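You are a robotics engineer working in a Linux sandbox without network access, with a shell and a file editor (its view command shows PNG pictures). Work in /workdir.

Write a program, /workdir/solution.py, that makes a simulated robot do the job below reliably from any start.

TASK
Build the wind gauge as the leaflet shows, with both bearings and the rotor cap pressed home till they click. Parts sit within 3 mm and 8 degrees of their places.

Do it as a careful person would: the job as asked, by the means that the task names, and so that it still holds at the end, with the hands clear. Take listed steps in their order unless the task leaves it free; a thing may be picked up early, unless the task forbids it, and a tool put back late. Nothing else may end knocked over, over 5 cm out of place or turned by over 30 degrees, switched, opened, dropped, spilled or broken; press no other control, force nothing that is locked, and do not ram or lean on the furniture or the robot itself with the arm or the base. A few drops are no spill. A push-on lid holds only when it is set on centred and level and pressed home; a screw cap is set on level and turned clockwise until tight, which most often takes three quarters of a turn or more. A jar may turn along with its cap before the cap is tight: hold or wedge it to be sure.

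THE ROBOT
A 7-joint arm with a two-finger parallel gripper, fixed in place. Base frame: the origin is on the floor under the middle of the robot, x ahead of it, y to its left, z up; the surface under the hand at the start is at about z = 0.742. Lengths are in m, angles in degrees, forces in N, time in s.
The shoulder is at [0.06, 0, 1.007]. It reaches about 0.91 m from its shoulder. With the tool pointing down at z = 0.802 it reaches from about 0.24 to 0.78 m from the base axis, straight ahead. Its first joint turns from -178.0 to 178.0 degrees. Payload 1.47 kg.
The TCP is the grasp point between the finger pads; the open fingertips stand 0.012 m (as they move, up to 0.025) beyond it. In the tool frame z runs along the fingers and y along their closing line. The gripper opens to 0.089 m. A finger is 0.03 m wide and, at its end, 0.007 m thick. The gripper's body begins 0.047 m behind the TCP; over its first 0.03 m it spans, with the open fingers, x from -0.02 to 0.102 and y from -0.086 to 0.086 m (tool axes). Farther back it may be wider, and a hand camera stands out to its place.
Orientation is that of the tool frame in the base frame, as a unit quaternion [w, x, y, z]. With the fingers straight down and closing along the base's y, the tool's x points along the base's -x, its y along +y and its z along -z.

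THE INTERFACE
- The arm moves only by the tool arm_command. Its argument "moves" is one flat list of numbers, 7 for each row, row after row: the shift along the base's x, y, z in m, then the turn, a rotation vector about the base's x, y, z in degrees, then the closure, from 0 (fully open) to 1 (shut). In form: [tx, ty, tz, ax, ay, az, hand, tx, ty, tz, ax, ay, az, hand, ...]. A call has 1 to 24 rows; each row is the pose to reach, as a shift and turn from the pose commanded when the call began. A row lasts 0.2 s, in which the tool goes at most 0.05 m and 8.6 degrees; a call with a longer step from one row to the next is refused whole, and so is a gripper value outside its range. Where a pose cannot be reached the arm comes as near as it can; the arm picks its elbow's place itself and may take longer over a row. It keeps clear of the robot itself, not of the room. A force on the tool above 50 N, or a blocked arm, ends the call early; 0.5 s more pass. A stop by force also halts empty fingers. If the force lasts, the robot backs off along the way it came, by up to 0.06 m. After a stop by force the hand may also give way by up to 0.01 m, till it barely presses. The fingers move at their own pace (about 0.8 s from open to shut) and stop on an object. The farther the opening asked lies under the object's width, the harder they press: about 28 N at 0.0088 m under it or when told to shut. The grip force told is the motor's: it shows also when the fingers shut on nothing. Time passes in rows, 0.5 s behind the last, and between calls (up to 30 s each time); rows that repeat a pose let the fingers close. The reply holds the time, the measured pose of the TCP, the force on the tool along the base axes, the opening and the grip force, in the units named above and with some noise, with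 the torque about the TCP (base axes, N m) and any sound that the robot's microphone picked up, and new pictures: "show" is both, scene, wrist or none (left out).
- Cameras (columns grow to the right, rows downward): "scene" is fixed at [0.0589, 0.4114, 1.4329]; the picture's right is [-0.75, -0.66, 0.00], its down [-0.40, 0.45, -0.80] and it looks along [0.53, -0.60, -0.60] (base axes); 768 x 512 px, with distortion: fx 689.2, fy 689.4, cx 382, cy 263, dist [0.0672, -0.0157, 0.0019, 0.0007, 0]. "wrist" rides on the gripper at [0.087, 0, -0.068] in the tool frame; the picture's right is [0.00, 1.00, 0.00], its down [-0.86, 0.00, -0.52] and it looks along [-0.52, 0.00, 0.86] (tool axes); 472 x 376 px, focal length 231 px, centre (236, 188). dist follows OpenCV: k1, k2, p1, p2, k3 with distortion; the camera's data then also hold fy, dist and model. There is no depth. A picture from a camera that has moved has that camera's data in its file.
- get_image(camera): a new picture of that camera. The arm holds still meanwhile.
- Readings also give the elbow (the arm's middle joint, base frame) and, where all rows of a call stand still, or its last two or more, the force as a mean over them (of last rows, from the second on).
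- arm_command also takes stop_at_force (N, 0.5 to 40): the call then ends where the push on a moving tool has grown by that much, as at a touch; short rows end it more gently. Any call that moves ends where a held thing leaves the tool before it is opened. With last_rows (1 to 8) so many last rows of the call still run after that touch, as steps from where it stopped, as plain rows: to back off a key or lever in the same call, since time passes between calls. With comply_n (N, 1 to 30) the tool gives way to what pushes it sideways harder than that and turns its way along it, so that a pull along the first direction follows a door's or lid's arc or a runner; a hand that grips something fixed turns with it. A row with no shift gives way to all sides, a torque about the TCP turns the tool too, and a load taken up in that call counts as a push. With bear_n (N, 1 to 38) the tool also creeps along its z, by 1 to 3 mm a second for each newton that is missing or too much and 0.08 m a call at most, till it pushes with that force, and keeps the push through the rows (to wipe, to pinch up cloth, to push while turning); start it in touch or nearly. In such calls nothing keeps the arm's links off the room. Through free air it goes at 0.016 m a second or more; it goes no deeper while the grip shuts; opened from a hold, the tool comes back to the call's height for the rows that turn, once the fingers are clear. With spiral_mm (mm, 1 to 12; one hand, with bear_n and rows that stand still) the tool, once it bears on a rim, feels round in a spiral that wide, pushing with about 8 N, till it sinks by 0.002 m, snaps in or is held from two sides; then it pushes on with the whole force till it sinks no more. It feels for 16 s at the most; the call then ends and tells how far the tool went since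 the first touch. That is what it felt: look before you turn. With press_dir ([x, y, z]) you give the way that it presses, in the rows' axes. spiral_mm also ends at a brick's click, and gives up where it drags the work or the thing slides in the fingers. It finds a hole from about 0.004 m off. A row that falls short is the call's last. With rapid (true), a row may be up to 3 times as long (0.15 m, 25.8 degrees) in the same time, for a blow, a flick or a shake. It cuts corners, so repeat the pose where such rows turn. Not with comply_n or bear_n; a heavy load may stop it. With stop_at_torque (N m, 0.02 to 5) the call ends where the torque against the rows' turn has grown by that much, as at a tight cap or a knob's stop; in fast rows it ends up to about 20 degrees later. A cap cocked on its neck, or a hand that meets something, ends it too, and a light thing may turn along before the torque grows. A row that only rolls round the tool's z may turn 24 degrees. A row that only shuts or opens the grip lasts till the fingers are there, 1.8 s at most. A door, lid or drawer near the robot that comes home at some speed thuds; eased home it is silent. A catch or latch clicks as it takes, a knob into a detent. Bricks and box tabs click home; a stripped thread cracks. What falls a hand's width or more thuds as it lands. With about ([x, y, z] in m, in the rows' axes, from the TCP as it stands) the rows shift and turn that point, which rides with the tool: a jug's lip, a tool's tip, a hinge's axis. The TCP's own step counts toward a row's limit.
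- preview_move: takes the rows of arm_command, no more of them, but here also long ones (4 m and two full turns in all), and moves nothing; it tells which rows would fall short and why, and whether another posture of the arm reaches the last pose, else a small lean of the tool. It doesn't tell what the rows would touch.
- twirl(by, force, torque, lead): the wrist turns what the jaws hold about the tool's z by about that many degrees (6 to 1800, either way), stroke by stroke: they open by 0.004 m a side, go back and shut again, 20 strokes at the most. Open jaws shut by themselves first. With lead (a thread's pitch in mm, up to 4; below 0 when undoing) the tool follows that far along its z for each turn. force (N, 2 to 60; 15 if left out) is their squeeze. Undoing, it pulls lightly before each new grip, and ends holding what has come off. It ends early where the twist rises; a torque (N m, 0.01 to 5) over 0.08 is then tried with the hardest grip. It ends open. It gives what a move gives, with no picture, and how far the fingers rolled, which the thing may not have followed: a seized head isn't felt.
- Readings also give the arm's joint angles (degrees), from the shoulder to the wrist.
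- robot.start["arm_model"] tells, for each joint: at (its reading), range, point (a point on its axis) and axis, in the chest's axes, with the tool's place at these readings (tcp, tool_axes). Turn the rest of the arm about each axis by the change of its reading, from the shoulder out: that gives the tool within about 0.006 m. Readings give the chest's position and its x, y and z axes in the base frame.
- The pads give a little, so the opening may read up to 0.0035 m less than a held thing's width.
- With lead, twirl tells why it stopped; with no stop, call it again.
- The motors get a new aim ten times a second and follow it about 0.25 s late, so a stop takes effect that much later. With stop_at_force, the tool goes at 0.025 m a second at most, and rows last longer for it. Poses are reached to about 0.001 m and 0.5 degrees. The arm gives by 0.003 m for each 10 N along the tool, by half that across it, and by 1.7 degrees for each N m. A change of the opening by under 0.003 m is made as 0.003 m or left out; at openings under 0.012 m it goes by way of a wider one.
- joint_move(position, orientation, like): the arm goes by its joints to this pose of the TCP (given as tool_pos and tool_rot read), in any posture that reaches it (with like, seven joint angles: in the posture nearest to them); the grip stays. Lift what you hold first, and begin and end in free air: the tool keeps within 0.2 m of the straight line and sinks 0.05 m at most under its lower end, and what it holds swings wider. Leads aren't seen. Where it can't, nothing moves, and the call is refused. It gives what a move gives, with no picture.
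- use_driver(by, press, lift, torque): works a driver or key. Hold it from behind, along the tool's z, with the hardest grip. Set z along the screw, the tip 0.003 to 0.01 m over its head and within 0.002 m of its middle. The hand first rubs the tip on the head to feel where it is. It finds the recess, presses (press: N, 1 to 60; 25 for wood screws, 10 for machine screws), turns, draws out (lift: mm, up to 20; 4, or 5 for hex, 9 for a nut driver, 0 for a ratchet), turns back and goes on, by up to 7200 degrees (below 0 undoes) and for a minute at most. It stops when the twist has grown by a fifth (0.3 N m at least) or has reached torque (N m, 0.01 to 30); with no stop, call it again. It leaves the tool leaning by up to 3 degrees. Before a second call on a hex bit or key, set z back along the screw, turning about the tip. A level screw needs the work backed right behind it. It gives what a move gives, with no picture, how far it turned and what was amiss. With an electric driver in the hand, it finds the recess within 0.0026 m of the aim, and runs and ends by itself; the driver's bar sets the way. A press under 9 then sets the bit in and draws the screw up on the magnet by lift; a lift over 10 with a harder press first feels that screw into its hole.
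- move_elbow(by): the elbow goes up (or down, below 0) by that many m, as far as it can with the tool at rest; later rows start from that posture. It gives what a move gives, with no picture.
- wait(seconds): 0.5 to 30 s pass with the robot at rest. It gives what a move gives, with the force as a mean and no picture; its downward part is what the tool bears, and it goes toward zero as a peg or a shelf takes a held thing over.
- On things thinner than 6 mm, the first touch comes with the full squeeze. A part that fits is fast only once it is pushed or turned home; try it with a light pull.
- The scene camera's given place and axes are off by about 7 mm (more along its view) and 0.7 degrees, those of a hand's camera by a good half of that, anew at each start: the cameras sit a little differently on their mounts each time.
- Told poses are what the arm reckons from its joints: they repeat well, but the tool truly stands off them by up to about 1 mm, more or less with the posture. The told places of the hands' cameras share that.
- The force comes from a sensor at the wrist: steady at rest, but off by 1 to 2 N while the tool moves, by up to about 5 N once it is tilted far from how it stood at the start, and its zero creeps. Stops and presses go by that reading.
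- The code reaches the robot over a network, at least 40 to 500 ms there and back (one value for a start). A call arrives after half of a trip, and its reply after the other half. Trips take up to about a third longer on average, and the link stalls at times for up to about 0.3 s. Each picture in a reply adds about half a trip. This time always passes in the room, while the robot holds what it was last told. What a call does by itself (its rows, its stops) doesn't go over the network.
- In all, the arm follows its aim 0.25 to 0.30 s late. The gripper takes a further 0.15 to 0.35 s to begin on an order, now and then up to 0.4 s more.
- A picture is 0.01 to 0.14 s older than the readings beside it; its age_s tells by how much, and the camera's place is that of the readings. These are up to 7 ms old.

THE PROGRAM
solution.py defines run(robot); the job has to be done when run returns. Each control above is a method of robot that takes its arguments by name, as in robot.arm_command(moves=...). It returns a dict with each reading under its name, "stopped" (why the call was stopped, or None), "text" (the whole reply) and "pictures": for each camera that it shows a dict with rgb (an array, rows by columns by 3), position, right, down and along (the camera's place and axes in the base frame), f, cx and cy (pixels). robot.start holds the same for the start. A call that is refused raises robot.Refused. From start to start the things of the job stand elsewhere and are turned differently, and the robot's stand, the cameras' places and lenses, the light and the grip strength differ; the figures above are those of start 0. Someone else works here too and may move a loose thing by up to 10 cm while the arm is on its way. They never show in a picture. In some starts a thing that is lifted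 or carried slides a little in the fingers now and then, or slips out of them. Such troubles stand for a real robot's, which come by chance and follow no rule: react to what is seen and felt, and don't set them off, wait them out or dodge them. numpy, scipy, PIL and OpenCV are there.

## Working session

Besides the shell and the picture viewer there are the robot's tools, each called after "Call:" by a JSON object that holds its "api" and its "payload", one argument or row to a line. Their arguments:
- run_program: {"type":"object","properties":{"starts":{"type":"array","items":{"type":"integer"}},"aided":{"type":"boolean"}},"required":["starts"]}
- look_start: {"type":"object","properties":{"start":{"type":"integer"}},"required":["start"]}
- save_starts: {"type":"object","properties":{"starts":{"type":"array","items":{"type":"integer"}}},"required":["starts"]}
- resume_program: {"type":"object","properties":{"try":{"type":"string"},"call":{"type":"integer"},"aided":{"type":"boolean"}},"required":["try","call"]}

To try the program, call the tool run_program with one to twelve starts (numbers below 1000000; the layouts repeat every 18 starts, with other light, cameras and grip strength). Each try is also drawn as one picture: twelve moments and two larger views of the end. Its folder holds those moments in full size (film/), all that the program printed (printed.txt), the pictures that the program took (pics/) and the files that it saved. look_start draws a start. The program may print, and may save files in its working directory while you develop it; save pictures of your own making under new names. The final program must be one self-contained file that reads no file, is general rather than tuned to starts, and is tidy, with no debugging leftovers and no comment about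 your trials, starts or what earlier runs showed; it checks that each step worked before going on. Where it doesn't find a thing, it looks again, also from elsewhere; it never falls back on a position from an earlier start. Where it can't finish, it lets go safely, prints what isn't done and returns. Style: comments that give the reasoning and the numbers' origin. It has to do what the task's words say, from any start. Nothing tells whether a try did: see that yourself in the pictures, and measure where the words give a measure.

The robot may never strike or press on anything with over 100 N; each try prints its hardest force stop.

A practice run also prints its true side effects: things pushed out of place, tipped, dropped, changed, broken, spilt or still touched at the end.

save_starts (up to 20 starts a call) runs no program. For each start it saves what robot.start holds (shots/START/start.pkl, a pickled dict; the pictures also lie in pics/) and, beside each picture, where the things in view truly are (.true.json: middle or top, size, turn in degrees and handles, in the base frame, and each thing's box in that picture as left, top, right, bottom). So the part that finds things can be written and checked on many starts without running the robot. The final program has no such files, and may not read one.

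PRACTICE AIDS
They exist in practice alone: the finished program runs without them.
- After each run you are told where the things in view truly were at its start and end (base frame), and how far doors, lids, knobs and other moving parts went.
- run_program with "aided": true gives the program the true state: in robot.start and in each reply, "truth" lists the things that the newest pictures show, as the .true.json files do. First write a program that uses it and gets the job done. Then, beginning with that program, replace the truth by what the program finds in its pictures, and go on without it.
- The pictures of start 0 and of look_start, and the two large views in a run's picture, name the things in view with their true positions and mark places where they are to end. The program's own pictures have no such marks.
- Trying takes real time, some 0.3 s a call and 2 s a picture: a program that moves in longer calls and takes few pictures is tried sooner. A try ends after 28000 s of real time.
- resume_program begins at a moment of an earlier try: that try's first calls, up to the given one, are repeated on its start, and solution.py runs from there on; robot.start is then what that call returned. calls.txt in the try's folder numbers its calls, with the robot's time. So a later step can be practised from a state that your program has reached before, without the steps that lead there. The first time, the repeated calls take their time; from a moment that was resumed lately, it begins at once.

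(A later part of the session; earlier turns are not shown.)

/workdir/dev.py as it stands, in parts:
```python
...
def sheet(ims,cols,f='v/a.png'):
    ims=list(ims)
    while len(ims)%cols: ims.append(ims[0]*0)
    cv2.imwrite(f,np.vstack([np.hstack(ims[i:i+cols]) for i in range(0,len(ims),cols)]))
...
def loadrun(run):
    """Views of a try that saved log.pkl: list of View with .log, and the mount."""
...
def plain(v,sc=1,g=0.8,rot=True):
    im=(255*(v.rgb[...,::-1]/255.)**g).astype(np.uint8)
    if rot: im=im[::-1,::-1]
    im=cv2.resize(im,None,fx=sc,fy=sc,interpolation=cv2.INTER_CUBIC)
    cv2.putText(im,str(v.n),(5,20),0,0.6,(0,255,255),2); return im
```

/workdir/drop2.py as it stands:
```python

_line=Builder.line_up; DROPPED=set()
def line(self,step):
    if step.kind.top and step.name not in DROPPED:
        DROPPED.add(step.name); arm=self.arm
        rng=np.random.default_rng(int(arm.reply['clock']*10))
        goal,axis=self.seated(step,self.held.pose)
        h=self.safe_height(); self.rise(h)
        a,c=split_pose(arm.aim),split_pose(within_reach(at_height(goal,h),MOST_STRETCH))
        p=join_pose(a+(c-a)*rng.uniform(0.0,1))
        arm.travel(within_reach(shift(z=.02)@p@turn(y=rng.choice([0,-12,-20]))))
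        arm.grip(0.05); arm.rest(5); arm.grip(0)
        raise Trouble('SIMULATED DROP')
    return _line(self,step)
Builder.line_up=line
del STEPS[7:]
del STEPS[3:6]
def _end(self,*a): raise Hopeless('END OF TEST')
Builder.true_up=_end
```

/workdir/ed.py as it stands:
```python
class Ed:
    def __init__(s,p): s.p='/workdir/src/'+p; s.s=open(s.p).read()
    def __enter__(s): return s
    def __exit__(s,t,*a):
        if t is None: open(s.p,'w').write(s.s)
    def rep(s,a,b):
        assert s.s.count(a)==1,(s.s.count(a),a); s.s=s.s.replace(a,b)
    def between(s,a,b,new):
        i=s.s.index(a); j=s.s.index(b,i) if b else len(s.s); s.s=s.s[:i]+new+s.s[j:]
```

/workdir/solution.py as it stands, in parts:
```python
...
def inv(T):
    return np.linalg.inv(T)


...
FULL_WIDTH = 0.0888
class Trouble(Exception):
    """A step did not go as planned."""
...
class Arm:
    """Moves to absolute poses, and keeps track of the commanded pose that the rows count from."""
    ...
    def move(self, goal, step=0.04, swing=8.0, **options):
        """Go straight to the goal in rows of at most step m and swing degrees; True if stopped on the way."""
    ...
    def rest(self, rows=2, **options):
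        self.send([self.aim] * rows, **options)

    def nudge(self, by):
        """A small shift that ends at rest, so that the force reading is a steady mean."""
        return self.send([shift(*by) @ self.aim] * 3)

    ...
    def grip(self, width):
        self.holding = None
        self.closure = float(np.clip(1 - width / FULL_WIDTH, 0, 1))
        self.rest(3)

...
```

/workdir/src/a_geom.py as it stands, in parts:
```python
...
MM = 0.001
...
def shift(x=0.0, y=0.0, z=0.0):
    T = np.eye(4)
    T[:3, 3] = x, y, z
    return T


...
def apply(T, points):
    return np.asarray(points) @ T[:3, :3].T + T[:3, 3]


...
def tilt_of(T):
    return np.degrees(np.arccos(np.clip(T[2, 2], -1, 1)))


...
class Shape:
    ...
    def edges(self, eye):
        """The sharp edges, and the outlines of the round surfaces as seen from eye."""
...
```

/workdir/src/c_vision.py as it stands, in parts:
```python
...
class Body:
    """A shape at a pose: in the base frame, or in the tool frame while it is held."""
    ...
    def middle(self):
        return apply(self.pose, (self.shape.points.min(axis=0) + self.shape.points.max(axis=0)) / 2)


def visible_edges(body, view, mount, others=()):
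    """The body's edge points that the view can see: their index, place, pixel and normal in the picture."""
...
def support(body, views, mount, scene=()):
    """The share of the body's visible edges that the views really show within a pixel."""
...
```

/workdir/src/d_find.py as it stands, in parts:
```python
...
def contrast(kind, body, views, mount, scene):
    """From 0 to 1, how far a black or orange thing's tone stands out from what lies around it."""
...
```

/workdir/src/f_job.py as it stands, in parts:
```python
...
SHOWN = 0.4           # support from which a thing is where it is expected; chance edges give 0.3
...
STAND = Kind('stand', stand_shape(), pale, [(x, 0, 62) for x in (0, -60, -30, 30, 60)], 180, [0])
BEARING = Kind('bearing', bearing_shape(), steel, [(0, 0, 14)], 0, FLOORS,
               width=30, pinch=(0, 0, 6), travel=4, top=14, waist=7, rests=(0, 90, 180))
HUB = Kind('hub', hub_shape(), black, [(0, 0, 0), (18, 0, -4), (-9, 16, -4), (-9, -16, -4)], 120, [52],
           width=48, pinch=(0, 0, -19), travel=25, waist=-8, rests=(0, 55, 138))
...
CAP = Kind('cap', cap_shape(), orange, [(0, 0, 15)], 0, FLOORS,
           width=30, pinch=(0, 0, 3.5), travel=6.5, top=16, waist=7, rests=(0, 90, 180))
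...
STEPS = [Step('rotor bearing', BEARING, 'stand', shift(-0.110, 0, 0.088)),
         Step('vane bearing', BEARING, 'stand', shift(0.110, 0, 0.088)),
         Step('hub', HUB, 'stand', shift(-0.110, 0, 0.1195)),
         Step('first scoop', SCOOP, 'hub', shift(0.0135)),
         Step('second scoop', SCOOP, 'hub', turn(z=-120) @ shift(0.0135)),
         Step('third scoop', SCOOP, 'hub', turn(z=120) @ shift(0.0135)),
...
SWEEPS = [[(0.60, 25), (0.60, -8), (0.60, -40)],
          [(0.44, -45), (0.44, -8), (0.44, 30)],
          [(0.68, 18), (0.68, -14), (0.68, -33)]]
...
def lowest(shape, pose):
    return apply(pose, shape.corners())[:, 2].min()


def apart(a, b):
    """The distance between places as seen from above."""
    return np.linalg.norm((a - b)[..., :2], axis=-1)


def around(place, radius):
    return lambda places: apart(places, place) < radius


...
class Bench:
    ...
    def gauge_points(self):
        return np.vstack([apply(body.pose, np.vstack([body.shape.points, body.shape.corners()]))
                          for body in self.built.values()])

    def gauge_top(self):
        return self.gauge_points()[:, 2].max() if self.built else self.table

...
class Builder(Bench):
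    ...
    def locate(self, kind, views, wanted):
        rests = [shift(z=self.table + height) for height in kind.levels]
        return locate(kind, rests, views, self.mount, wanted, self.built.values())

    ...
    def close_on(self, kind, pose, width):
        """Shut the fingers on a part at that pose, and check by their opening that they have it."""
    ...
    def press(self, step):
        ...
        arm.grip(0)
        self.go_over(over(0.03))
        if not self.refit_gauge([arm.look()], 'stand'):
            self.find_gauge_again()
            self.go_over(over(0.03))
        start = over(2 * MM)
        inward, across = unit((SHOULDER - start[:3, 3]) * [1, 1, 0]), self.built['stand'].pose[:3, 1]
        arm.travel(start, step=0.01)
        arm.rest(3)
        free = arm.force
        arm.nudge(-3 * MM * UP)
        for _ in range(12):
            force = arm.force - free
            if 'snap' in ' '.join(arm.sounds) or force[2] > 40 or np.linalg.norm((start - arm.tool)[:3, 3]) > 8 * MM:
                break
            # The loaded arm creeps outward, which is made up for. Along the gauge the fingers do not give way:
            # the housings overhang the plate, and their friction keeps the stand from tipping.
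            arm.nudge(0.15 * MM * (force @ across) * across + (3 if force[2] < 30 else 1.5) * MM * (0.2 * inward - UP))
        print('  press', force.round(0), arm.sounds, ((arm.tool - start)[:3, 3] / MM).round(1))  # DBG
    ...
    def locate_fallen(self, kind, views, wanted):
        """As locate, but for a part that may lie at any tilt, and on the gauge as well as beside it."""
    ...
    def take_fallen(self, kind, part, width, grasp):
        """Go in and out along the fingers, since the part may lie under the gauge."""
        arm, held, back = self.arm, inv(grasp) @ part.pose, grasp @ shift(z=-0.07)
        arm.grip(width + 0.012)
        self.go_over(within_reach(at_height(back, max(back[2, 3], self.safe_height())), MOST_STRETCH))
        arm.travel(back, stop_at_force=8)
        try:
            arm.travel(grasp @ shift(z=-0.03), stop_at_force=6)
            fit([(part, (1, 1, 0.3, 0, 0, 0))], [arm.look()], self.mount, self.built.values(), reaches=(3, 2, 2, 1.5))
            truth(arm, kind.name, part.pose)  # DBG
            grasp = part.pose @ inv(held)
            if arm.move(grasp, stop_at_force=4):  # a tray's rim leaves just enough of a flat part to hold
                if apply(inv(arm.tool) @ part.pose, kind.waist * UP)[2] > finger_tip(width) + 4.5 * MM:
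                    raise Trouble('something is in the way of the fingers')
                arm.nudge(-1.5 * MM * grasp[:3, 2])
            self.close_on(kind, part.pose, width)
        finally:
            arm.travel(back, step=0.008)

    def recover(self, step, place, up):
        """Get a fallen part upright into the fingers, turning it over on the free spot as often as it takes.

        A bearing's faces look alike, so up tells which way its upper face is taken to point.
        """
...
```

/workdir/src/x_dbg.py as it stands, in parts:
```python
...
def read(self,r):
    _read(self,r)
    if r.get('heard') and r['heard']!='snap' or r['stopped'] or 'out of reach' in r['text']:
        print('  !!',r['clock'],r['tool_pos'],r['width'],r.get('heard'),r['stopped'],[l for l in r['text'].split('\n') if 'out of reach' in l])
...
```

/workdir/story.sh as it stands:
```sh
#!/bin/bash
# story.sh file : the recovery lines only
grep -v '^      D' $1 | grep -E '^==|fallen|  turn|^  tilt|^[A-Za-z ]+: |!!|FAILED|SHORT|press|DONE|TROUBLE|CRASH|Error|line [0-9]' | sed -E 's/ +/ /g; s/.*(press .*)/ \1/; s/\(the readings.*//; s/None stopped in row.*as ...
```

```bash
cd /workdir; for s in 230 231 234 236; do echo "#### $s"; ./story.sh runs/026_start$s/printed.txt 160 | tail -n +2; done; grep -h -A12 'SIMULATED' runs/026_start*/printed.txt | grep 'D rotor hub\|D rotor parts'
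```

```text
#### 230
== hub 177.7|hub: SIMULATED DROP.
 f0.63, 0.52 T tilt 55 err [-0.3 -0.1 -0.4] 7.4| tilt 55 [-0.224 -0.012 0.025]| best [ 0. 0. -0.] [-0.1 -0.3 0.1] 0.72 turn 33 48 [ 11. -22. -110.] [ 2. 0. 21.] 0| FAILED [-0.1 0.1 24.8]F[0.5 0.1 4.1]| FAILED [ 0.3 0. 24.8]F[-0.3 0.1 4.3]| FAILED [ 0.5 0.5 24.8]F[-0.3 0.1 4.3]| SHORT [1.4 0.8 4.8]F[0.4 0.1 3.6]| !! 562.6 [0.6885, -0.0552, 0.8951] 0.0476 pop None []|hub: SIMULATED DROP.
 f0.6, 0.38 T tilt 94 err [-0. 0.8 0.3] -57.1| tilt 93 [-0.339 0.01 0.028]| best [-0. -0.1 0.1] [10.4 54.3 -3. ] 0.64 turn 23 48 [-0. -0. 79.] [-10. 0. 17.] 59
 f0.77, 0.76 T tilt 55 err [0.6 0.9 0.1] 45.8| tilt 54 [ 0.002 -0.171 0.022]| best [-0. -0. -0.1] [ 9.6 66.6 48.1] 0.74 turn 1 48 [-20. 3. 82.] [-3. 0. 21.] 0|hub: SIMULATED DROP.
 f0.73, 0.73 f0.78 T tilt 136 err [-0.2 -0.3 -0.4] 36.1| tilt 136 [-0.169 0.069 0.025]| best [-0. 0. -0.1] [ 10.2 -70.1 -73.4] 0.78 turn 29 48 [ -0. 0. -82.] [ 7. 0. 14.] 138| !! 984.7 [0.7662, -0.0063, 0.7807] 0.0604 touch|Picking up the hub: something is in the way of the fingers.
 f0.81, 0.76 T tilt 136 err [-0.2 -0.4 -0.3] 23.5| tilt 136 [-0.169 0.069 0.025]| best [-0. 0. -0.1] [ 3. -20.6 -21.6] 0.81 turn 61 48 [-13. -24. 67.] [ 8. -0. 17.] 138
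 f0.69, 0.5 T tilt 138 err [ 0.2 0.1 -0.6] 3.1| tilt 139 [-0.003 -0.185 0.025]| best [ 0. -0.1 -0.1] [ 3.3 -19.5 -22.6] 0.69 turn 58 48 [ 59. 10. 100.] [ 5. -0. 18.] 55
 f0.71, 0.62 T tilt 55 err [-0.3 -0.3 0. ] -47.7| tilt 54 [-0.005 -0.188 0.022]| best [ 0. -0.2 -0.7] [-12.5 -29.9 24. ] 0.71 turn 2 48 [ 64. -28. 67.] [-1. -0. 21.] 0|hub: SIMULATED DROP.
 f1.0, 1.0 f0.76, 0.15 T tilt 136 err [ 0.2 0.7 -0.3] 25.9| tilt 136 [-0.414 0.098 0.025]| best [ 0. 0. -0.] [ 29. 2.2 -30.3] 0.76 turn 35 48 [ 1. -20. 4.] [ 8. 0. 13.] 138
 f0.78, 0.61 T tilt 136 err [ 0.1 0.5 -0.3] 30.5| tilt 136 [ 0.003 -0.179 0.025]| best [ 0. -0.1 -0.2] [ 1.5 20.7 -21.6] 0.78 turn 56 48 [-30. 2. 85.] [-5. 0. 16.] 55
 f0.69, 0.67 T tilt 55 err [0.1 1. 0. ] -43.6| tilt 54 [ 0.004 -0.176 0.022]| best [-0. -0.1 -0.3] [ 4.9 29.7 21.3] 0.74 turn 1 48 [-20. 4. 80.] [-3. 0. 21.] 0|Stopped: END OF TEST.|DONE 1838.0|
#### 231
== hub 177.3|hub: SIMULATED DROP.
 f0.79, 0.6 f0.73 T tilt 138 err [ 0.9 0.6 -0.2] -51.4| tilt 138 [-0.211 0.021 0.028]| best [0. 0. 0.] [ 19.7 -20.1 -31.2] 0.74 turn 36 48 [ -0. 0. -45.] [-13. 0. 13.] 138
 f0.87, 0.68 T tilt 138 err [ 1. -0.1 -0.2] -56.9| tilt 138 [ 0.004 -0.18 0.024]| best [-0. -0. -0.] [ 0.8 12. -13.4] 0.87 turn 56 48 [-30. 2. 86.] [-4. -0. 15.] 55| !! 553.6 [0.5023, -0.1249, 0.8073] 0.0365 thud stopped in row 3: the held thing left the tool; the commanded pose is now the measured one []|Picking up the hub: the part slipped out of the fingers.
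 f0.88, 0.74 T tilt 136 err [1.1 0.8 0.3] 29.5| tilt 136 [-0.008 -0.191 0.024]| best [ 0. -0. -0.] [ 17.1 60.1 -64.8] 0.88 turn 88 48 [-21. 27. 63.] [-5. 0. 16.] 55
 f0.92, 0.86 T tilt 55 err [1.7 0.2 0.4] 6.0| tilt 54 [ 0.004 -0.176 0.02 ]| best [ 0. 0. -0.1] [15.6 96.7 70.3] 0.82 turn 0 48 [-20. 3. 81.] [-3. 0. 21.] 0|hub: SIMULATED DROP.
 f0.88, 0.87 T tilt 0 err [0.3 1.2 0.6] 0.3| tilt 0 [-0.227 0.012 0.035]| best [-0. 0. 0.] [ -0.1 -0.2 119.9] 0.83 turn 18 48 [-0. -0. 90.] [ 5. -0. 22.] 0|hub: SIMULATED DROP.
 f0.74, 0.63 T tilt 94 err [0.6 0.7 0.1] -26.6| tilt 94 [-0.308 0.017 0.027]| best [-0.1 -0. 0. ] [-0.2 -5.3 0.6] 0.73 turn 68 48 [-0. -0. 90.] [-10. 0. 17.] 59| !! 1062.8 [0.7153, 0.1965, 0.7849] 0.06 touch
 f0.96, 0.85 T tilt 55 err [1.4 0.4 0.4] -7.8| tilt 54 [ 0.008 -0.176 0.021]| best [ 0. -0. -0.1] [-0.2 -0.2 -0.1] 0.84 turn 0 48 [-30. 5. 81.] [-2. 0. 21.] 0| !! 1203.3 [0.6358, -0.0235, 0.9035] 0.026 thud stopped in row 13: the held thing left the tool; the commanded pose is now the measured one []|hub: the part slipped out of the fingers.
 f0.85, 0.75 f0.85, 0.17 T tilt 54 err [0.7 0.3 0.7] 6.1| tilt 54 [-0.056 -0.123 0.021]| best [-0. 0. -0.] [-27. -93.4 70.1] 0.85 turn 16 48 [-0. -0. 74.] [ 9. 0. 20.] 55
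 f1.0, 0.81 T tilt 55 err [ 1.3 -0.2 0.3] 6.6| tilt 55 [-0.005 -0.18 0.02 ]| best [-0. -0. -0.2] [ -4.7 -98.5 70. ] 0.8 turn 3 48 [60. -3. 87.] [-0. 0. 22.] 0|hub: SIMULATED DROP.
 f0.72, 0.45 T tilt 92 err [0.2 0.7 0. ] -31.8| tilt 92 [-0.334 0.003 0.027]| best [ 0. -0. -0.] [-4.2 -4.6 -0.2] 0.8 turn 28 48 [ 0. 0. -132.] [-10. -0. 17.] 57
 f0.9, 0.78 T tilt 55 err [1.6 1. 1.1] 7.0| tilt 56 [ 0.007 -0.18 0.021]| best [-0. -0.3 -0.7] [ 2.6 98.6 68.7] 0.82 turn 1 48 [-20. 0. 89.] [-3. 0. 21.] 0|Stopped: END OF TEST.|DONE 1822.8|
#### 234
== hub 150.7|hub: SIMULATED DROP.
 f0.63, 0.62 f0.2, 0.11 f0.62, 0.57 f0.43, 0.15 f0.06, 0.05 f0.92, 0.56 f0.13, 0.12 f0.4, 0.14 f0.59, 0.38 f0.4, 0.12 f0.49, 0.45 f0.15, 0.11 f0.13, 0.08 f0.54,|Not done: hub.|DONE 994.0|
#### 236
== hub 158.6|hub: SIMULATED DROP.
 f0.68, 0.35 T tilt 0 err [-0.2 0.3 -0.4]| tilt 0 [-0.322 0.023 0.035]| best [-0. 0. 0.] [ -0.2 0. 120. ] 0.83 turn 17 48 [-0. -0. 20.] [10. 0. 22.] 0|hub: SIMULATED DROP.
 f0.81, 0.57 T tilt 0 err [-0.5 -0.4 -0.6] 0.1| tilt 1 [-0.167 0.008 0.031]| best [ 0. 0. -0.] [-0.1 0. 0.1] 0.81 turn 29 48 [-0. -0. 90.] [ 0. 0. 22.] 1|hub: SIMULATED DROP.
 f0.47, 0.36 f0.55, 0.47 f0.49, 0.25 f0.33, 0.19 f0.51, 0.43 f0.49, 0.13 f0.21, 0.13 f0.57, 0.47 f0.5, 0.24 T tilt 54 err [ 0.2 0. -0.4] 22.6| tilt 54 [-0.292 0.005 0.026]| best [-0. -0.1 -0.1] [43.4 53. 49.7] 0.78 turn 42 48 [-0. -0. 51.] [ 1. 0. 20.] 55| !! 992.6 [0.661, 0.2056, 0.7899] 0.0602 touch| !! 1004.0 [0.4671, -0.0827, 0.8275] 0.0317 thud stopped in row 3: the held thing left the tool; the commanded pose is now the measured one []|Picking up the hub: the part slipped out of the fingers.
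 f0.87, 0.8 f0.85 T tilt 137 err [-0.4 0.4 -1. ] -29.2| tilt 137 [ 0.118 -0.162 0.025]| best [-0. -0. -0.] [ -4.5 56.7 -61.8] 0.84 turn 22 48 [ -0. 0. -86.] [ 3. 0. 13.] 138
 f0.89, 0.85 T tilt 138 err [-0.1 -0.1 -1.1] -24.4| tilt 138 [-0.004 -0.18 0.025]| best [ 0. 0. -0.] [ -1.1 -32.1 -35.6] 0.9 turn 56 48 [60. -2. 88.] [ 5. 0. 18.] 55
 f0.89, 0.76 T tilt 55 err [-0.4 0. -0.1] 25.5| tilt 54 [-0.005 -0.177 0.022]| best [-0.1 -0.1 -0.3] [ 5.8 -66.2 46.4] 0.83 turn 4 48 [60. 5. 94.] [-0. -0. 22.] 0|hub: SIMULATED DROP.
 f0.63, 0.26 T tilt 99 err [ 0.3 0.6 -0.5] 48.9| tilt 98 [-0.336 0.025 0.028]| best [-0. -0.3 0.3] [-22.5 36.4 -7.1] 0.8 turn 49 48 [ 0. -0. 120.] [ 0. 0. 16.] 55
 f0.81, 0.74 T tilt 55 err [-0. 0.9 -0.8] -44.7| tilt 54 [ 0.005 -0.177 0.021]| best [-0. -0.1 -0.1] [ 3.4 29.2 21.2] 0.83 turn 0 48 [-20. 2. 83.] [-3. -0. 21.] 0|Stopped: END OF TEST.|DONE 1680.8|
      D rotor hub [0.694, 0.047, 0.756] -22.0 55
      D rotor parts tray [0.687, 0.124, 0.747] -95.0 0
      D rotor hub [0.72, 0.159, 0.758] -11.0 94
      D rotor parts tray [0.687, 0.123, 0.747] -95.0 0
      D rotor hub [0.767, -0.013, 0.755] 98.0 136
      D rotor parts tray [0.538, -0.006, 0.747] -68.0 0
      D rotor hub [0.812, 0.228, 0.755] -176.0 136
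      D rotor parts tray [0.538, -0.002, 0.747] -69.0 0
      D rotor hub [0.713, 0.089, 0.762] 95.0 138
      D rotor parts tray [0.672, 0.18, 0.75] -93.0 0
      D rotor hub [0.706, 0.105, 0.768] 27.0 0
      D rotor parts tray [0.672, 0.18, 0.75] -93.0 0
      D rotor hub [0.714, 0.186, 0.761] -178.0 94
      D rotor parts tray [0.672, 0.18, 0.75] -93.0 0
      D rotor hub [0.702, 0.212, 0.761] 125.0 92
      D rotor parts tray [0.672, 0.18, 0.75] -93.0 0
      D rotor hub [0.685, 0.106, 0.768] -102.0 54
      D rotor parts tray [0.645, 0.114, 0.759] -95.0 0
      D rotor hub [0.681, 0.236, 0.774] -97.0 0
      D rotor parts tray [0.633, 0.216, 0.756] -92.0 0
      D rotor hub [0.661, 0.082, 0.77] -98.0 0
      D rotor parts tray [0.633, 0.216, 0.756] -92.0 0
      D rotor hub [0.661, 0.207, 0.764] 117.0 54
      D rotor parts tray [0.633, 0.216, 0.756] -92.0 0
      D rotor hub [0.682, 0.25, 0.766] 36.0 99
      D rotor parts tray [0.633, 0.216, 0.756] -92.0 0
```

```bash
cd /workdir && cat > t2.py <<'EOF'
exec(open('trk.py').read().split("if __name")[0])
vs,m=loadrun('runs/026_start230')
sel=[v for v in vs if 250<v.log['clock']<800 and ('take_fallen' in v.log['tag'])][:4]+[v for v in vs if 380<v.log['clock']<600 and 'line_up' in v.log['tag']][:2]+[v for v in vs if 690<v.log['clock'] and 'look_round' in v.log['tag']][:2]
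print([(v.n,v.log['clock']) for v in sel])
ims=[plain(v,1,rot=False) for v in sel]
vs,m=loadrun('runs/026_start234')
ims+=[plain(v,1,rot=False) for v in [v for v in vs if 'look_round' in v.log['tag']][:4]]
sheet(ims,4)
EOF
python3 t2.py; sed -n '/SIMULATED/,/pop/p' runs/026_start230/printed.txt | head -42 | grep -v '   D ' | cut -c1-220
```

```text
[(209, 359.6), (213, 364.9), (388, 661.5), (391, 667.2), (234, 395.0), (236, 397.6), (424, 720.2), (429, 727.1)]
hub: SIMULATED DROP.
   stand 0.7 2 [0.  0.3]   best [-0.6  0.6 -0.5] [ 1.4  1.  25.8] 0.23  result [-0.6 -0.5 -1. ][-1.2  2.  25.3] 0.13  T tilt 55 err [   1.2 -113.7   80.2] -47.5
  fallen [0.63, 0.52, 0.51, 0.49, 0.43]  T tilt 55 err [-0.3 -0.1 -0.4] 7.4
  tilt 55 [-0.224 -0.012  0.025]
   best [ 0.  0. -0.] [-0.1 -0.3  0.1] 0.72  turn 33 48 [  11.  -22. -110.] [ 2.  0. 21.] 0
  T tilt 55 err [-0.4 -0.2 -0.4] 7.7
  T tilt 54 err [ 0.1  0.6 -0.2] 7.7
   stand 0.87 1 [ 0.2 -0.4]   best [ 0.  -0.8 -0.2] [-3.8 -0.1  4.8] 0.67  T tilt 5 err [ 0.4  0.9 -0.7] -1.0
   stand 0.82 2 [-0.1 -0.1]   best [-0.1  0.1  0.1] [-0.2 -1.5 -1.3] 0.73  T tilt 4 err [ 0.7  0.1 -0.5] -0.1
  FAILED  . . [-0.1 -0.  24.8]F[-0.4  0.1  2. ] [-0.1  0.1 24.8]F[-0.7  0.1  4.4] [-0.1  0.1 24.8]F[-0.6  0.1  4.4] [ 0.   0.1 24.8]F[-0.4  0.1  4.4] [ 0.   0.1 24.8]F[-0.4  0.1  4.3] [-0.1  0.1 24.8]F[0.5 0.1 4.1]
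   stand 0.87 1 [-0.1 -0.1]   best [-0.   0.1 -0.2] [-0.1 -0.1  0.1] 0.73  T tilt 4 err [-0.2  0.7  0. ] -0.1
   stand 0.84 2 [ 0.1 -0.1]   best [-0.1 -0.   0.3] [-0.1 -0.8 -0.3] 0.77  T tilt 4 err [ 0.  -0.1 -0.7] -0.0
  FAILED  . . [ 0.1 -0.2 24.9]F[-0.3  0.2  2. ] [ 0.1 -0.1 24.8]F[-0.7  0.2  4.4] [ 0.2 -0.1 24.8]F[-0.6  0.2  4.4] [ 0.2 -0.1 24.8]F[-0.5  0.2  4.3] [ 0.3  0.  24.8]F[-0.4  0.2  4.3] [ 0.3  0.  24.8]F[-0.3  0.1  4.3]
   stand 0.88 1 [ 0.  -0.3]   best [-0.  -0.1 -0.5] [-0.1 -0.2  0.1] 0.75  T tilt 4 err [0.7 0.3 0. ] 0.1
   stand 0.83 2 [-0.  -0.3]   best [-0.1  0.   0.3] [-0.  -0.4 -0. ] 0.8  T tilt 4 err [ 0.2  0.6 -0.7] 0.1
  FAILED  . . [ 0.5  0.3 24.8]F[-0.3  0.   2. ] [ 0.3  0.3 24.8]F[0.8 0.1 3.8] [ 0.4  0.4 24.8]F[0.1 0.1 4.1] [ 0.4  0.4 24.8]F[-0.4  0.   4.4] [ 0.5  0.4 24.8]F[-0.4  0.   4.4] [ 0.5  0.5 24.8]F[-0.3  0.1  4.3]
   stand 0.91 1 [-0.   0.2]   best [-0.   0.  -0.5] [-0.1  0.2 -0. ] 0.76  T tilt 4 err [ 0.6  0.9 -0.3] 0.1
   stand 0.82 2 [-0.  -0.2]   best [-0.   0.   0.5] [-0.  -0.3  0.1] 0.8  T tilt 4 err [ 0.3  1.1 -0.7] 0.0
  SHORT  . . [ 0.8 -0.2 24.7]F[0.1 0.1 1.7] [ 0.8 -0.1 24.7]F[-0.4  0.2  4.4] [ 1.1  1.2 23. ]F[0.3 0.8 3.3] [ 1.1  1.1 23.1]F[1.2 2.3 1.6] [ 0.9  1.2 23. ]F[2.2 1.5 2. ] [ 1.1  1.6 19.2]F[2.  1.4 0.2] [ 1.6  1.5 16.3]F[
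  !! 562.6 [0.6885, -0.0552, 0.8951] 0.0476 pop None []
hub: SIMULATED DROP.
```

View /workdir/v/a.png

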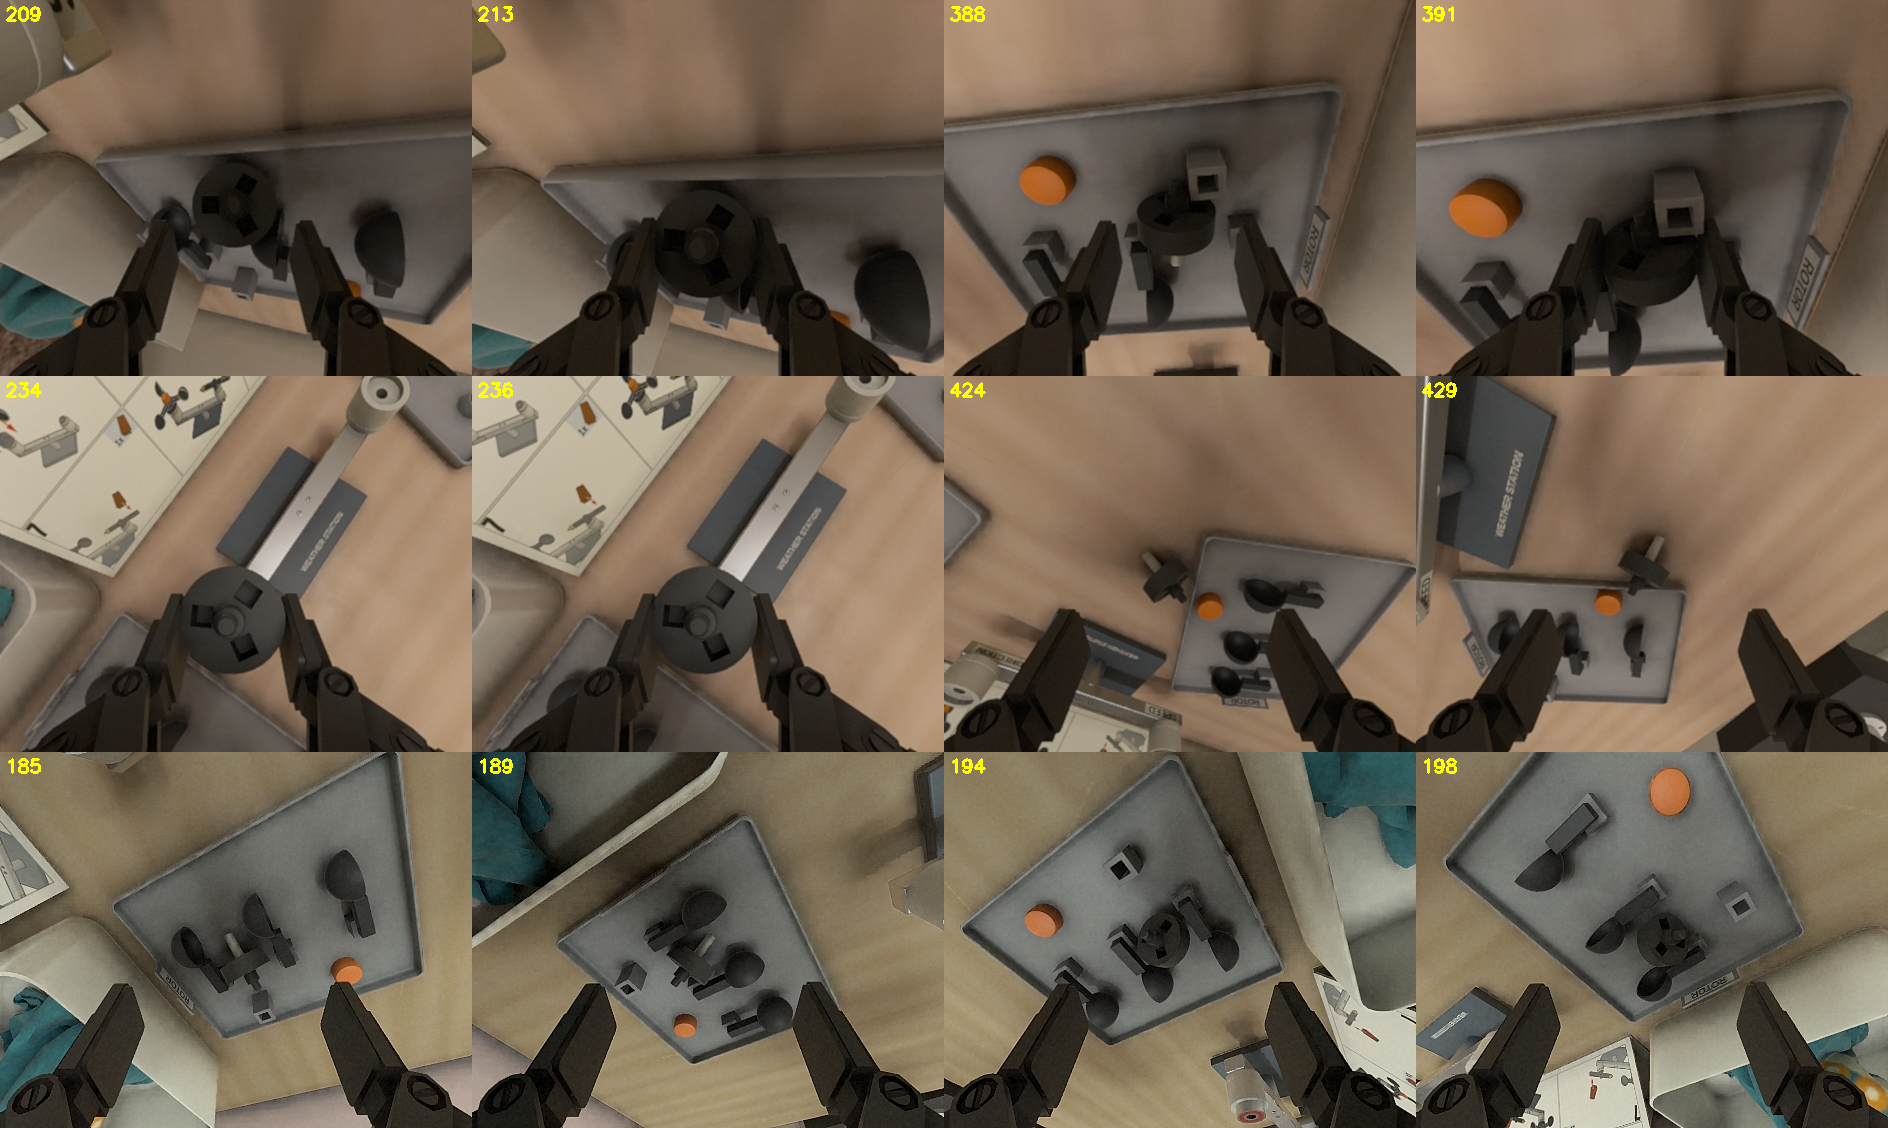

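```bash
cd /workdir && cat > t3.py <<'EOF'
exec(open('trk.py').read().split("if __name")[0])
import time
SH={'stand':STAND}; SH.update({s.name:s.kind for s in STEPS})
def bench(v,m):
    b=Builder.__new__(Builder); b.mount=m; b.built={k:Body(SH[k].shape,p.copy()) for k,p in v.log['built'].items()}; b.table=b.built['stand'].pose[2,3]; b.places={HUB:[],CAP:[],BEARING:[]}; return b
for run,t0,n in (('234',0,3),('236',560,2)):
    vs,m=loadrun('runs/026_start'+run)
    L=[v for v in vs if 'look_round' in v.log['tag'] and v.log['clock']>t0]
    for i in range(0,4*n,4):
        views=L[i:i+4]; b=bench(views[0],m); t=time.time()
        f=b.locate_fallen(HUB,views,b.on_bench)
        tr=[x for v in L[:4] for x in v.log['truth'] if x['name'].endswith('hub')][0]
        print(run,views[0].n,round(time.time()-t),tr['tilt'])
        for s,p in f[:5]: print('    ',round(s,2),round(support(p,views,m),2),round(contrast(HUB,p,views,m,()),2),((p.middle()-tr['centre'])*1000).round(),round(tilt_of(p.pose)),[len(visible_edges(p,v,m)[0]) for v in views])
EOF
python3 t3.py; sed -n '385,400p' runs/026_start230/calls.txt | cut -c1-150
```

```text
  fallen [0.63, 0.62, 0.41, 0.4, 0.27]234 185 102 54
     0.63 1.0 0.63 [ 113. -402.    6.] 173 [0, 0, 0, 23]
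     0.62 1.0 0.62 [ 101. -376.   17.] 173 [0, 0, 0, 22]
     0.41 0.66 0.63 [0. 1. 0.] 54 [291, 303, 319, 308]
     0.4 0.37 0.55 [ -59. -269.   16.] 25 [0, 0, 164, 121]
     0.27 0.66 0.42 [  13. -185.  101.] 138 [8, 0, 27, 20]
  fallen [0.69, 0.44, 0.41, 0.35, 0.32]234 205 134 54
     0.69 0.8 0.82 [ 0.  4. -2.] 54 [11, 209, 0, 0]
     0.44 0.56 0.74 [  5. -21.   9.] 52 [46, 207, 0, 0]
     0.41 0.51 0.8 [ 47. -41.  -2.] 94 [307, 139, 0, 0]
     0.35 0.69 0.5 [ -52. -643.    4.] 26 [0, 0, 78, 0]
     0.32 0.43 0.75 [   6. -192.   88.] 88 [86, 136, 0, 0]
  fallen [0.9, 0.73, 0.58, 0.56, 0.43]234 232 104 54
     0.9 0.94 0.95 [-395.   45.    4.] 20 [0, 33, 1, 0]
     0.73 0.73 1.0 [-444.   77.    6.] 154 [0, 22, 0, 0]
     0.58 0.62 0.94 [-412.   84.   16.] 154 [0, 21, 0, 0]
     0.56 0.78 0.73 [  -2. -278.   10.] 91 [0, 0, 49, 0]
     0.43 0.63 0.69 [0. 1. 0.] 54 [282, 303, 318, 308]
  fallen [0.58, 0.56, 0.49, 0.48, 0.39]236 359 78 54
     0.58 0.67 0.58 [  23. -289.    6.] 23 [0, 0, 175, 20]
     0.56 0.71 0.79 [  27. -264.   17.] 23 [0, 0, 153, 0]
     0.49 0.39 0.53 [ -36. -314.   -1.] 89 [0, 0, 299, 204]
     0.48 0.65 0.75 [ 0. -0. -0.] 54 [298, 335, 314, 323]
     0.39 0.37 0.76 [ -40. -292.   11.] 88 [0, 0, 274, 195]
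  fallen [0.86, 0.79, 0.62, 0.4, 0.33]236 380 80 54
     0.86 0.86 1.0 [-426.  -20.   13.] 94 [0, 21, 0, 0]
     0.79 0.79 1.0 [ 111. -322.   15.] 157 [0, 0, 0, 63]
     0.62 0.72 0.86 [ 125. -343.    4.] 157 [0, 0, 13, 68]
     0.4 0.66 0.61 [ 0. -0. -0.] 54 [242, 339, 315, 321]
     0.33 0.47 0.7 [ 145. -349.   17.] 158 [0, 0, 10, 143]
385 734.0 s arm_command
386 735.4 s arm_command
387 738.7 s arm_command
388 739.9 s arm_command
389 741.0 s arm_command
390 773.2 s arm_command
391 774.5 s arm_command
392 776.3 s arm_command
393 780.5 s arm_command
394 782.9 s arm_command
395 784.0 s arm_command
396 786.2 s arm_command
397 788.3 s arm_command
398 789.3 s arm_command
399 792.1 s arm_command
400 794.3 s arm_command
```

```bash
cd /workdir && cat > e1.py <<'EOF'
from ed import Ed
with Ed('f_job.py') as e:
    e.between('''        heights = [height for height in self.table''','''        def possible''','''        floors = self.table + MM * np.array([2, 13, 62, 90, 101, 125])
        rests = [shift(z=floor - lowest(kind.shape, tilt)) @ tilt
                 for tilt in tilts for floor in floors[floors < self.gauge_top()]]

''')
    e.between('''        others = self.places[kind] + [body.middle()''','''                close = views''','''        others = self.places[kind] + [body.middle() for body in self.built.values() if body.shape is kind.shape]
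        found = []
        for score, body in locate(kind, rests, views, self.mount, possible, self.built.values(), (3, 3, 3, 8, 8, 8)):
            shown = max(len(visible_edges(body, view, self.mount)[0]) for view in views) / len(kind.shape.points)
            if shown > 0.35 and all(np.linalg.norm(body.middle() - other) > 0.01 for other in others):
                # It may lie in shadow or among like things, so its colour counts for less than its edges.
                found.append((np.sqrt(score * support(body, views, self.mount, self.built.values())), body))
        print('  fallen', sorted([round(s, 2) for s, _ in found])[:-5:-1], end='')  # DBG
        return sorted(found, key=lambda pair: -pair[0])

    def find_fallen(self, kind, place):
        """The part and views of it: first where it was last, then all over, then under the gauge's ends."""
        if np.linalg.norm(self.gauge_points() - place, axis=1).min() > 0.02:
            place = np.array([*place[:2], self.table])
        ends = [apply(self.built['stand'].pose, [x, 0, 0]) for x in (-0.09, 0.09)]
        searches = [(self.look_round, spot, around(spot, 0.2)) for spot in (place, *ends)]
        searches[1:1] = [(self.survey, sweep, self.on_bench) for sweep in SWEEPS]
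        for look, where, wanted in searches:
            views = look(where)
            likely = [pair for pair in self.locate_fallen(kind, views, wanted) if pair[0] > SHOWN]
            for score, part in sorted(likely, key=lambda pair: apart(pair[1].middle(), place) - pair[0])[:3]:
''')
EOF
python3 e1.py; awk '$2>655 && $2<690' runs/026_start230/calls.txt | tr '\n' ';'
cat > t3.py <<'EOF'
exec(open('trk.py').read().split("if __name")[0])
import time
SH={'stand':STAND}; SH.update({s.name:s.kind for s in STEPS})
def bench(v,m):
    b=Builder.__new__(Builder); b.mount=m; b.built={k:Body(SH[k].shape,p.copy()) for k,p in v.log['built'].items()}; b.table=b.built['stand'].pose[2,3]; b.places={HUB:[],CAP:[],BEARING:[]}; return b
import io,contextlib
for run in sys.argv[1:]:
    vs,m=loadrun('runs/'+run)
    L=[v for v in vs if 'look_round' in v.log['tag']]
    for i in range(0,len(L),4)[::3][:5]:
        views=L[i:i+4]; b=bench(views[0],m); t=time.time()
        kind=HUB if '026' in run else CAP if 'hub' in b.built else BEARING
        c=np.mean([v.tool[:3,3] for v in views],axis=0)
        with contextlib.redirect_stdout(io.StringIO()): f=b.locate_fallen(kind,views,around(c,.2))
        trs=[x for v in views for x in v.log['truth'] if x['name'].endswith(kind.name)]
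        print(run,kind.name,views[0].n,round(time.time()-t),'s',[(round(s,2),round(tilt_of(p.pose)),round(1000*min([np.linalg.norm(p.middle()-x['centre']) for x in trs]+[1])),round(max(len(visible_edges(p,v,m)[0]) for v in views)/len(kind.shape.points),2)) for s,p in f[:4]],flush=True)
EOF
(timeout 560 python3 t3.py 021_start221 021_start222 024_start229 > o1.txt &  timeout 560 python3 t3.py 021_start223 021_start224 026_start234 > o2.txt; wait); cat o1.txt o2.txt
```

```text
340 658.0 s arm_command;341 660.4 s arm_command;342 661.5 s arm_command;343 663.7 s arm_command;344 666.1 s arm_command;345 667.2 s arm_command;346 670.0 s arm_command;347 671.5 s arm_command;348 674.7 s arm_command;349 676.1 s arm_command;350 677.1 s arm_command;351 678.2 s arm_command;352 679.2 s arm_command;353 680.3 s arm_command;354 681.3 s arm_command;355 682.4 s arm_command;356 684.0 s arm_command;357 685.5 s arm_command;358 686.9 s arm_command;359 688.4 s arm_command;360 689.8 s arm_command;021_start221 bearing 85 51 s [(0.74, 90, 1, 0.65), (0.41, 50, 203, 0.54), (0.33, 94, 152, 0.65), (0.32, 87, 220, 0.65)]
021_start221 bearing 213 44 s [(0.88, 0, 1, 0.65), (0.4, 59, 180, 0.55), (0.38, 28, 159, 0.53), (0.32, 26, 181, 0.54)]
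021_start221 bearing 360 43 s [(0.46, 2, 4, 0.65), (0.35, 91, 133, 0.65), (0.32, 63, 202, 0.6), (0.3, 50, 191, 0.65)]
021_start221 bearing 507 45 s [(0.88, 0, 1, 0.65), (0.43, 29, 163, 0.56), (0.38, 25, 182, 0.55), (0.35, 31, 194, 0.56)]
021_start221 bearing 668 54 s [(0.86, 0, 1, 0.65), (0.47, 52, 131, 0.57), (0.38, 90, 122, 0.65), (0.31, 30, 106, 0.58)]
021_start222 bearing 89 58 s [(0.8, 93, 1, 0.65), (0.34, 94, 155, 0.45), (0.28, 56, 86, 0.65), (0.27, 87, 135, 0.65)]
021_start222 bearing 221 45 s [(0.89, 0, 1, 0.65), (0.36, 28, 176, 0.46), (0.36, 95, 193, 0.5), (0.34, 27, 187, 0.57)]
021_start222 bearing 382 51 s [(0.37, 97, 148, 0.59), (0.33, 32, 166, 0.39), (0.33, 90, 200, 0.65), (0.29, 90, 208, 0.65)]
021_start222 bearing 455 55 s [(0.71, 90, 1, 0.65), (0.32, 51, 125, 0.57), (0.31, 88, 76, 0.65), (0.25, 48, 83, 0.65)]
021_start222 bearing 550 56 s [(0.67, 90, 0, 0.65), (0.39, 90, 23, 0.65), (0.38, 85, 95, 0.65), (0.36, 44, 104, 0.58)]
021_start223 bearing 89 49 s [(0.82, 1, 1, 0.65), (0.76, 90, 1, 0.65), (0.37, 85, 163, 0.55), (0.34, 52, 183, 0.52)]
021_start223 bearing 314 51 s [(0.82, 1, 1, 0.65), (0.55, 89, 159, 0.58), (0.32, 91, 194, 0.65), (0.3, 89, 188, 0.65)]
021_start223 bearing 490 50 s [(0.49, 2, 4, 0.65), (0.31, 50, 195, 0.57), (0.27, 54, 79, 0.65), (0.27, 50, 175, 0.54)]
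021_start223 bearing 596 42 s [(0.78, 90, 1, 0.65), (0.44, 82, 200, 0.41), (0.37, 56, 195, 0.57), (0.36, 87, 184, 0.45)]
021_start223 cap 856 56 s [(0.98, 0, 1, 0.77), (0.48, 130, 204, 0.81), (0.37, 136, 218, 0.4), (0.36, 50, 209, 0.76)]
021_start224 bearing 91 57 s [(0.89, 0, 1, 0.65), (0.38, 90, 230, 0.37), (0.35, 90, 111, 0.6), (0.29, 90, 191, 0.65)]
021_start224 bearing 255 51 s [(0.79, 1, 1000, 0.65), (0.45, 25, 1000, 0.37), (0.37, 90, 1000, 0.65), (0.37, 39, 1000, 0.65)]
021_start224 bearing 431 46 s [(0.75, 2, 2, 0.65), (0.39, 89, 208, 0.59), (0.33, 19, 25, 0.65), (0.3, 53, 150, 0.65)]
021_start224 bearing 578 46 s [(0.83, 1, 1, 0.65), (0.41, 89, 186, 0.37), (0.37, 26, 44, 0.44), (0.36, 28, 51, 0.58)]
021_start224 cap 810 28 s [(0.95, 178, 1, 0.76), (0.39, 1, 220, 0.78), (0.19, 54, 197, 0.77), (0.17, 129, 198, 0.87)]
```

```bash
cd /workdir && cat > e1.py <<'EOF'
from ed import Ed
with Ed('f_job.py') as e:
    e.rep('''                # It may lie in shadow or among like things, so its colour counts for less than its edges.
                found.append((np.sqrt(score * support(body, views, self.mount, self.built.values())), body))
''','''                if kind is HUB:  # it may lie among the black scoops, so its tone counts for less than its edges
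                    score = np.sqrt(score * support(body, views, self.mount, self.built.values()))
                found.append((score, body))
''')
EOF
python3 e1.py; cat src/[a-e]_*.py > solution.py; cat >> solution.py <<'EOF'
def run(robot):
    robot.start=robot.arm_command(moves=[0,0,0,0,0,0,1-0.06/FULL_WIDTH]*3,show='wrist')
    a=Arm(robot); a.rest(3); print(a.force,a.width,a.tool[:3,3])
    a.grip(0); print(a.force,a.width)
    for i in range(7):
        a.move(a.aim@shift(z=-0.01)); a.rest(3); print(a.force,a.width)
    a.look()
    print(robot.get_image(camera='scene')['clock'])
EOF
```

```text
(no output)
```

Call:
{"api": "resume_program", "payload": {
  "try": "026_start230",
  "call": 343
}}

```text
start 230: the program crashed; ended at 688 s after 19 calls; force stops 0; side effects: wg tray a is still touched; wg hub is still touched; picture: runs/027_start230/film.png
truly, at the start (base frame, m): wind gauge arm middle [0.687, -0.178, 0.776], turned -95.0 degrees; rotor hub middle [0.743, 0.189, 0.77], turned -95.0 degrees; wind scoop middle [0.768, 0.096, 0.755], turned -95.0 degrees; wind scoop middle [0.693, 0.102, 0.755], turned -95.0 degrees; wind scoop middle [0.618, 0.108, 0.755], turned -95.0 degrees; wind vane middle [0.686, -0.503, 0.762], turned -111.0 degrees; tail fin middle [0.623, -0.459, 0.77], turned -112.0 degrees; sealed bearing middle [0.565, -0.415, 0.741], turned -112.0 degrees; sealed bearing middle [0.538, -0.485, 0.741], turned -112.0 degrees; rotor cap middle [0.643, 0.197, 0.742], turned -95.0 degrees; vane parts tray middle [0.62, -0.48, 0.747], turned -112.0 degrees
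truly, at the end (base frame, m): wind gauge arm middle [0.686, -0.178, 0.776], turned -94.0 degrees; rotor hub middle [0.721, 0.16, 0.828], turned -3.0 degrees; wind scoop middle [0.769, 0.103, 0.795], turned -92.0 degrees; wind scoop middle [0.693, 0.107, 0.792], turned -94.0 degrees; wind scoop middle [0.618, 0.111, 0.789], turned -93.0 degrees; wind vane middle [0.686, -0.503, 0.762], turned -111.0 degrees; tail fin middle [0.623, -0.459, 0.77], turned -112.0 degrees; sealed bearing middle [0.693, -0.068, 0.826], turned -66.0 degrees; rotor cap middle [0.635, 0.166, 0.799], turned -93.0 degrees; rotor parts tray middle [0.686, 0.13, 0.793], turned -93.0 degrees; washing basket middle [0.953, 0.136, 0.775], turned -95.0 degrees; teal t-shirt middle [0.963, 0.145, 0.769], its own corners (two of the hem, then the upper outer ends) [[0.883, 0.157, 0.736], [0.96, 0.168, 0.736], [0.971, 0.046, 0.735], [0.909, 0.223, 0.737]], the middle of its top edge [1.05, 0.085, 0.736], 17% lying open; wind gauge leaflet middle [0.91, -0.239, 0.863], turned -96.0 degrees
[-0.32  1.03 -0.33] 0.06 [0.722  0.1696 0.7742]
[-0.92  0.64  1.09] 0.0488
[-0.29  0.9  -3.08] 0.0488
[-0.14  1.22 -2.83] 0.0488
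[-0.21  1.05 -2.92] 0.0488
[-0.41  0.83 -2.9 ] 0.0488
[-0.44  0.87 -3.07] 0.0488
[-0.2   1.   -2.78] 0.0488
[-0.1   1.18 -2.62] 0.0488
Traceback (most recent call last):
  File "solution.py", line 762, in run
    print(robot.get_image(camera='scene')['clock'])
          ~~~~~~~~~~~~~~~~~~~~~~~~~~~~~~~^^^^^^^^^
KeyError: 'clock'
```

```bash
cd /workdir && cat > e1.py <<'EOF'
from ed import Ed
with Ed('f_job.py') as e:
    e.rep('''            grasp = part.pose @ inv(held)
''','''            arm.rest(3)
            grasp, free = part.pose @ inv(held), arm.force
''')
    e.rep('''            self.close_on(kind, part.pose, width)
''','''            self.close_on(kind, part.pose, width)
            arm.nudge(-0.01 * grasp[:3, 2])
            print('  turn weight', (free - arm.force)[2].round(2))  # DBG
            if (free - arm.force)[2] > 1.3:  # a part weighs under 0.5 N, a tray over 2 N
                arm.nudge(0.01 * grasp[:3, 2])
                arm.grip(width + 0.012)
                raise Trouble('something else was caught in the fingers too')
''')
EOF
python3 e1.py; cat src/[a-fx]_*.py drop2.py > solution.py; python3 -c "import solution"
```

```text
(no output)
```

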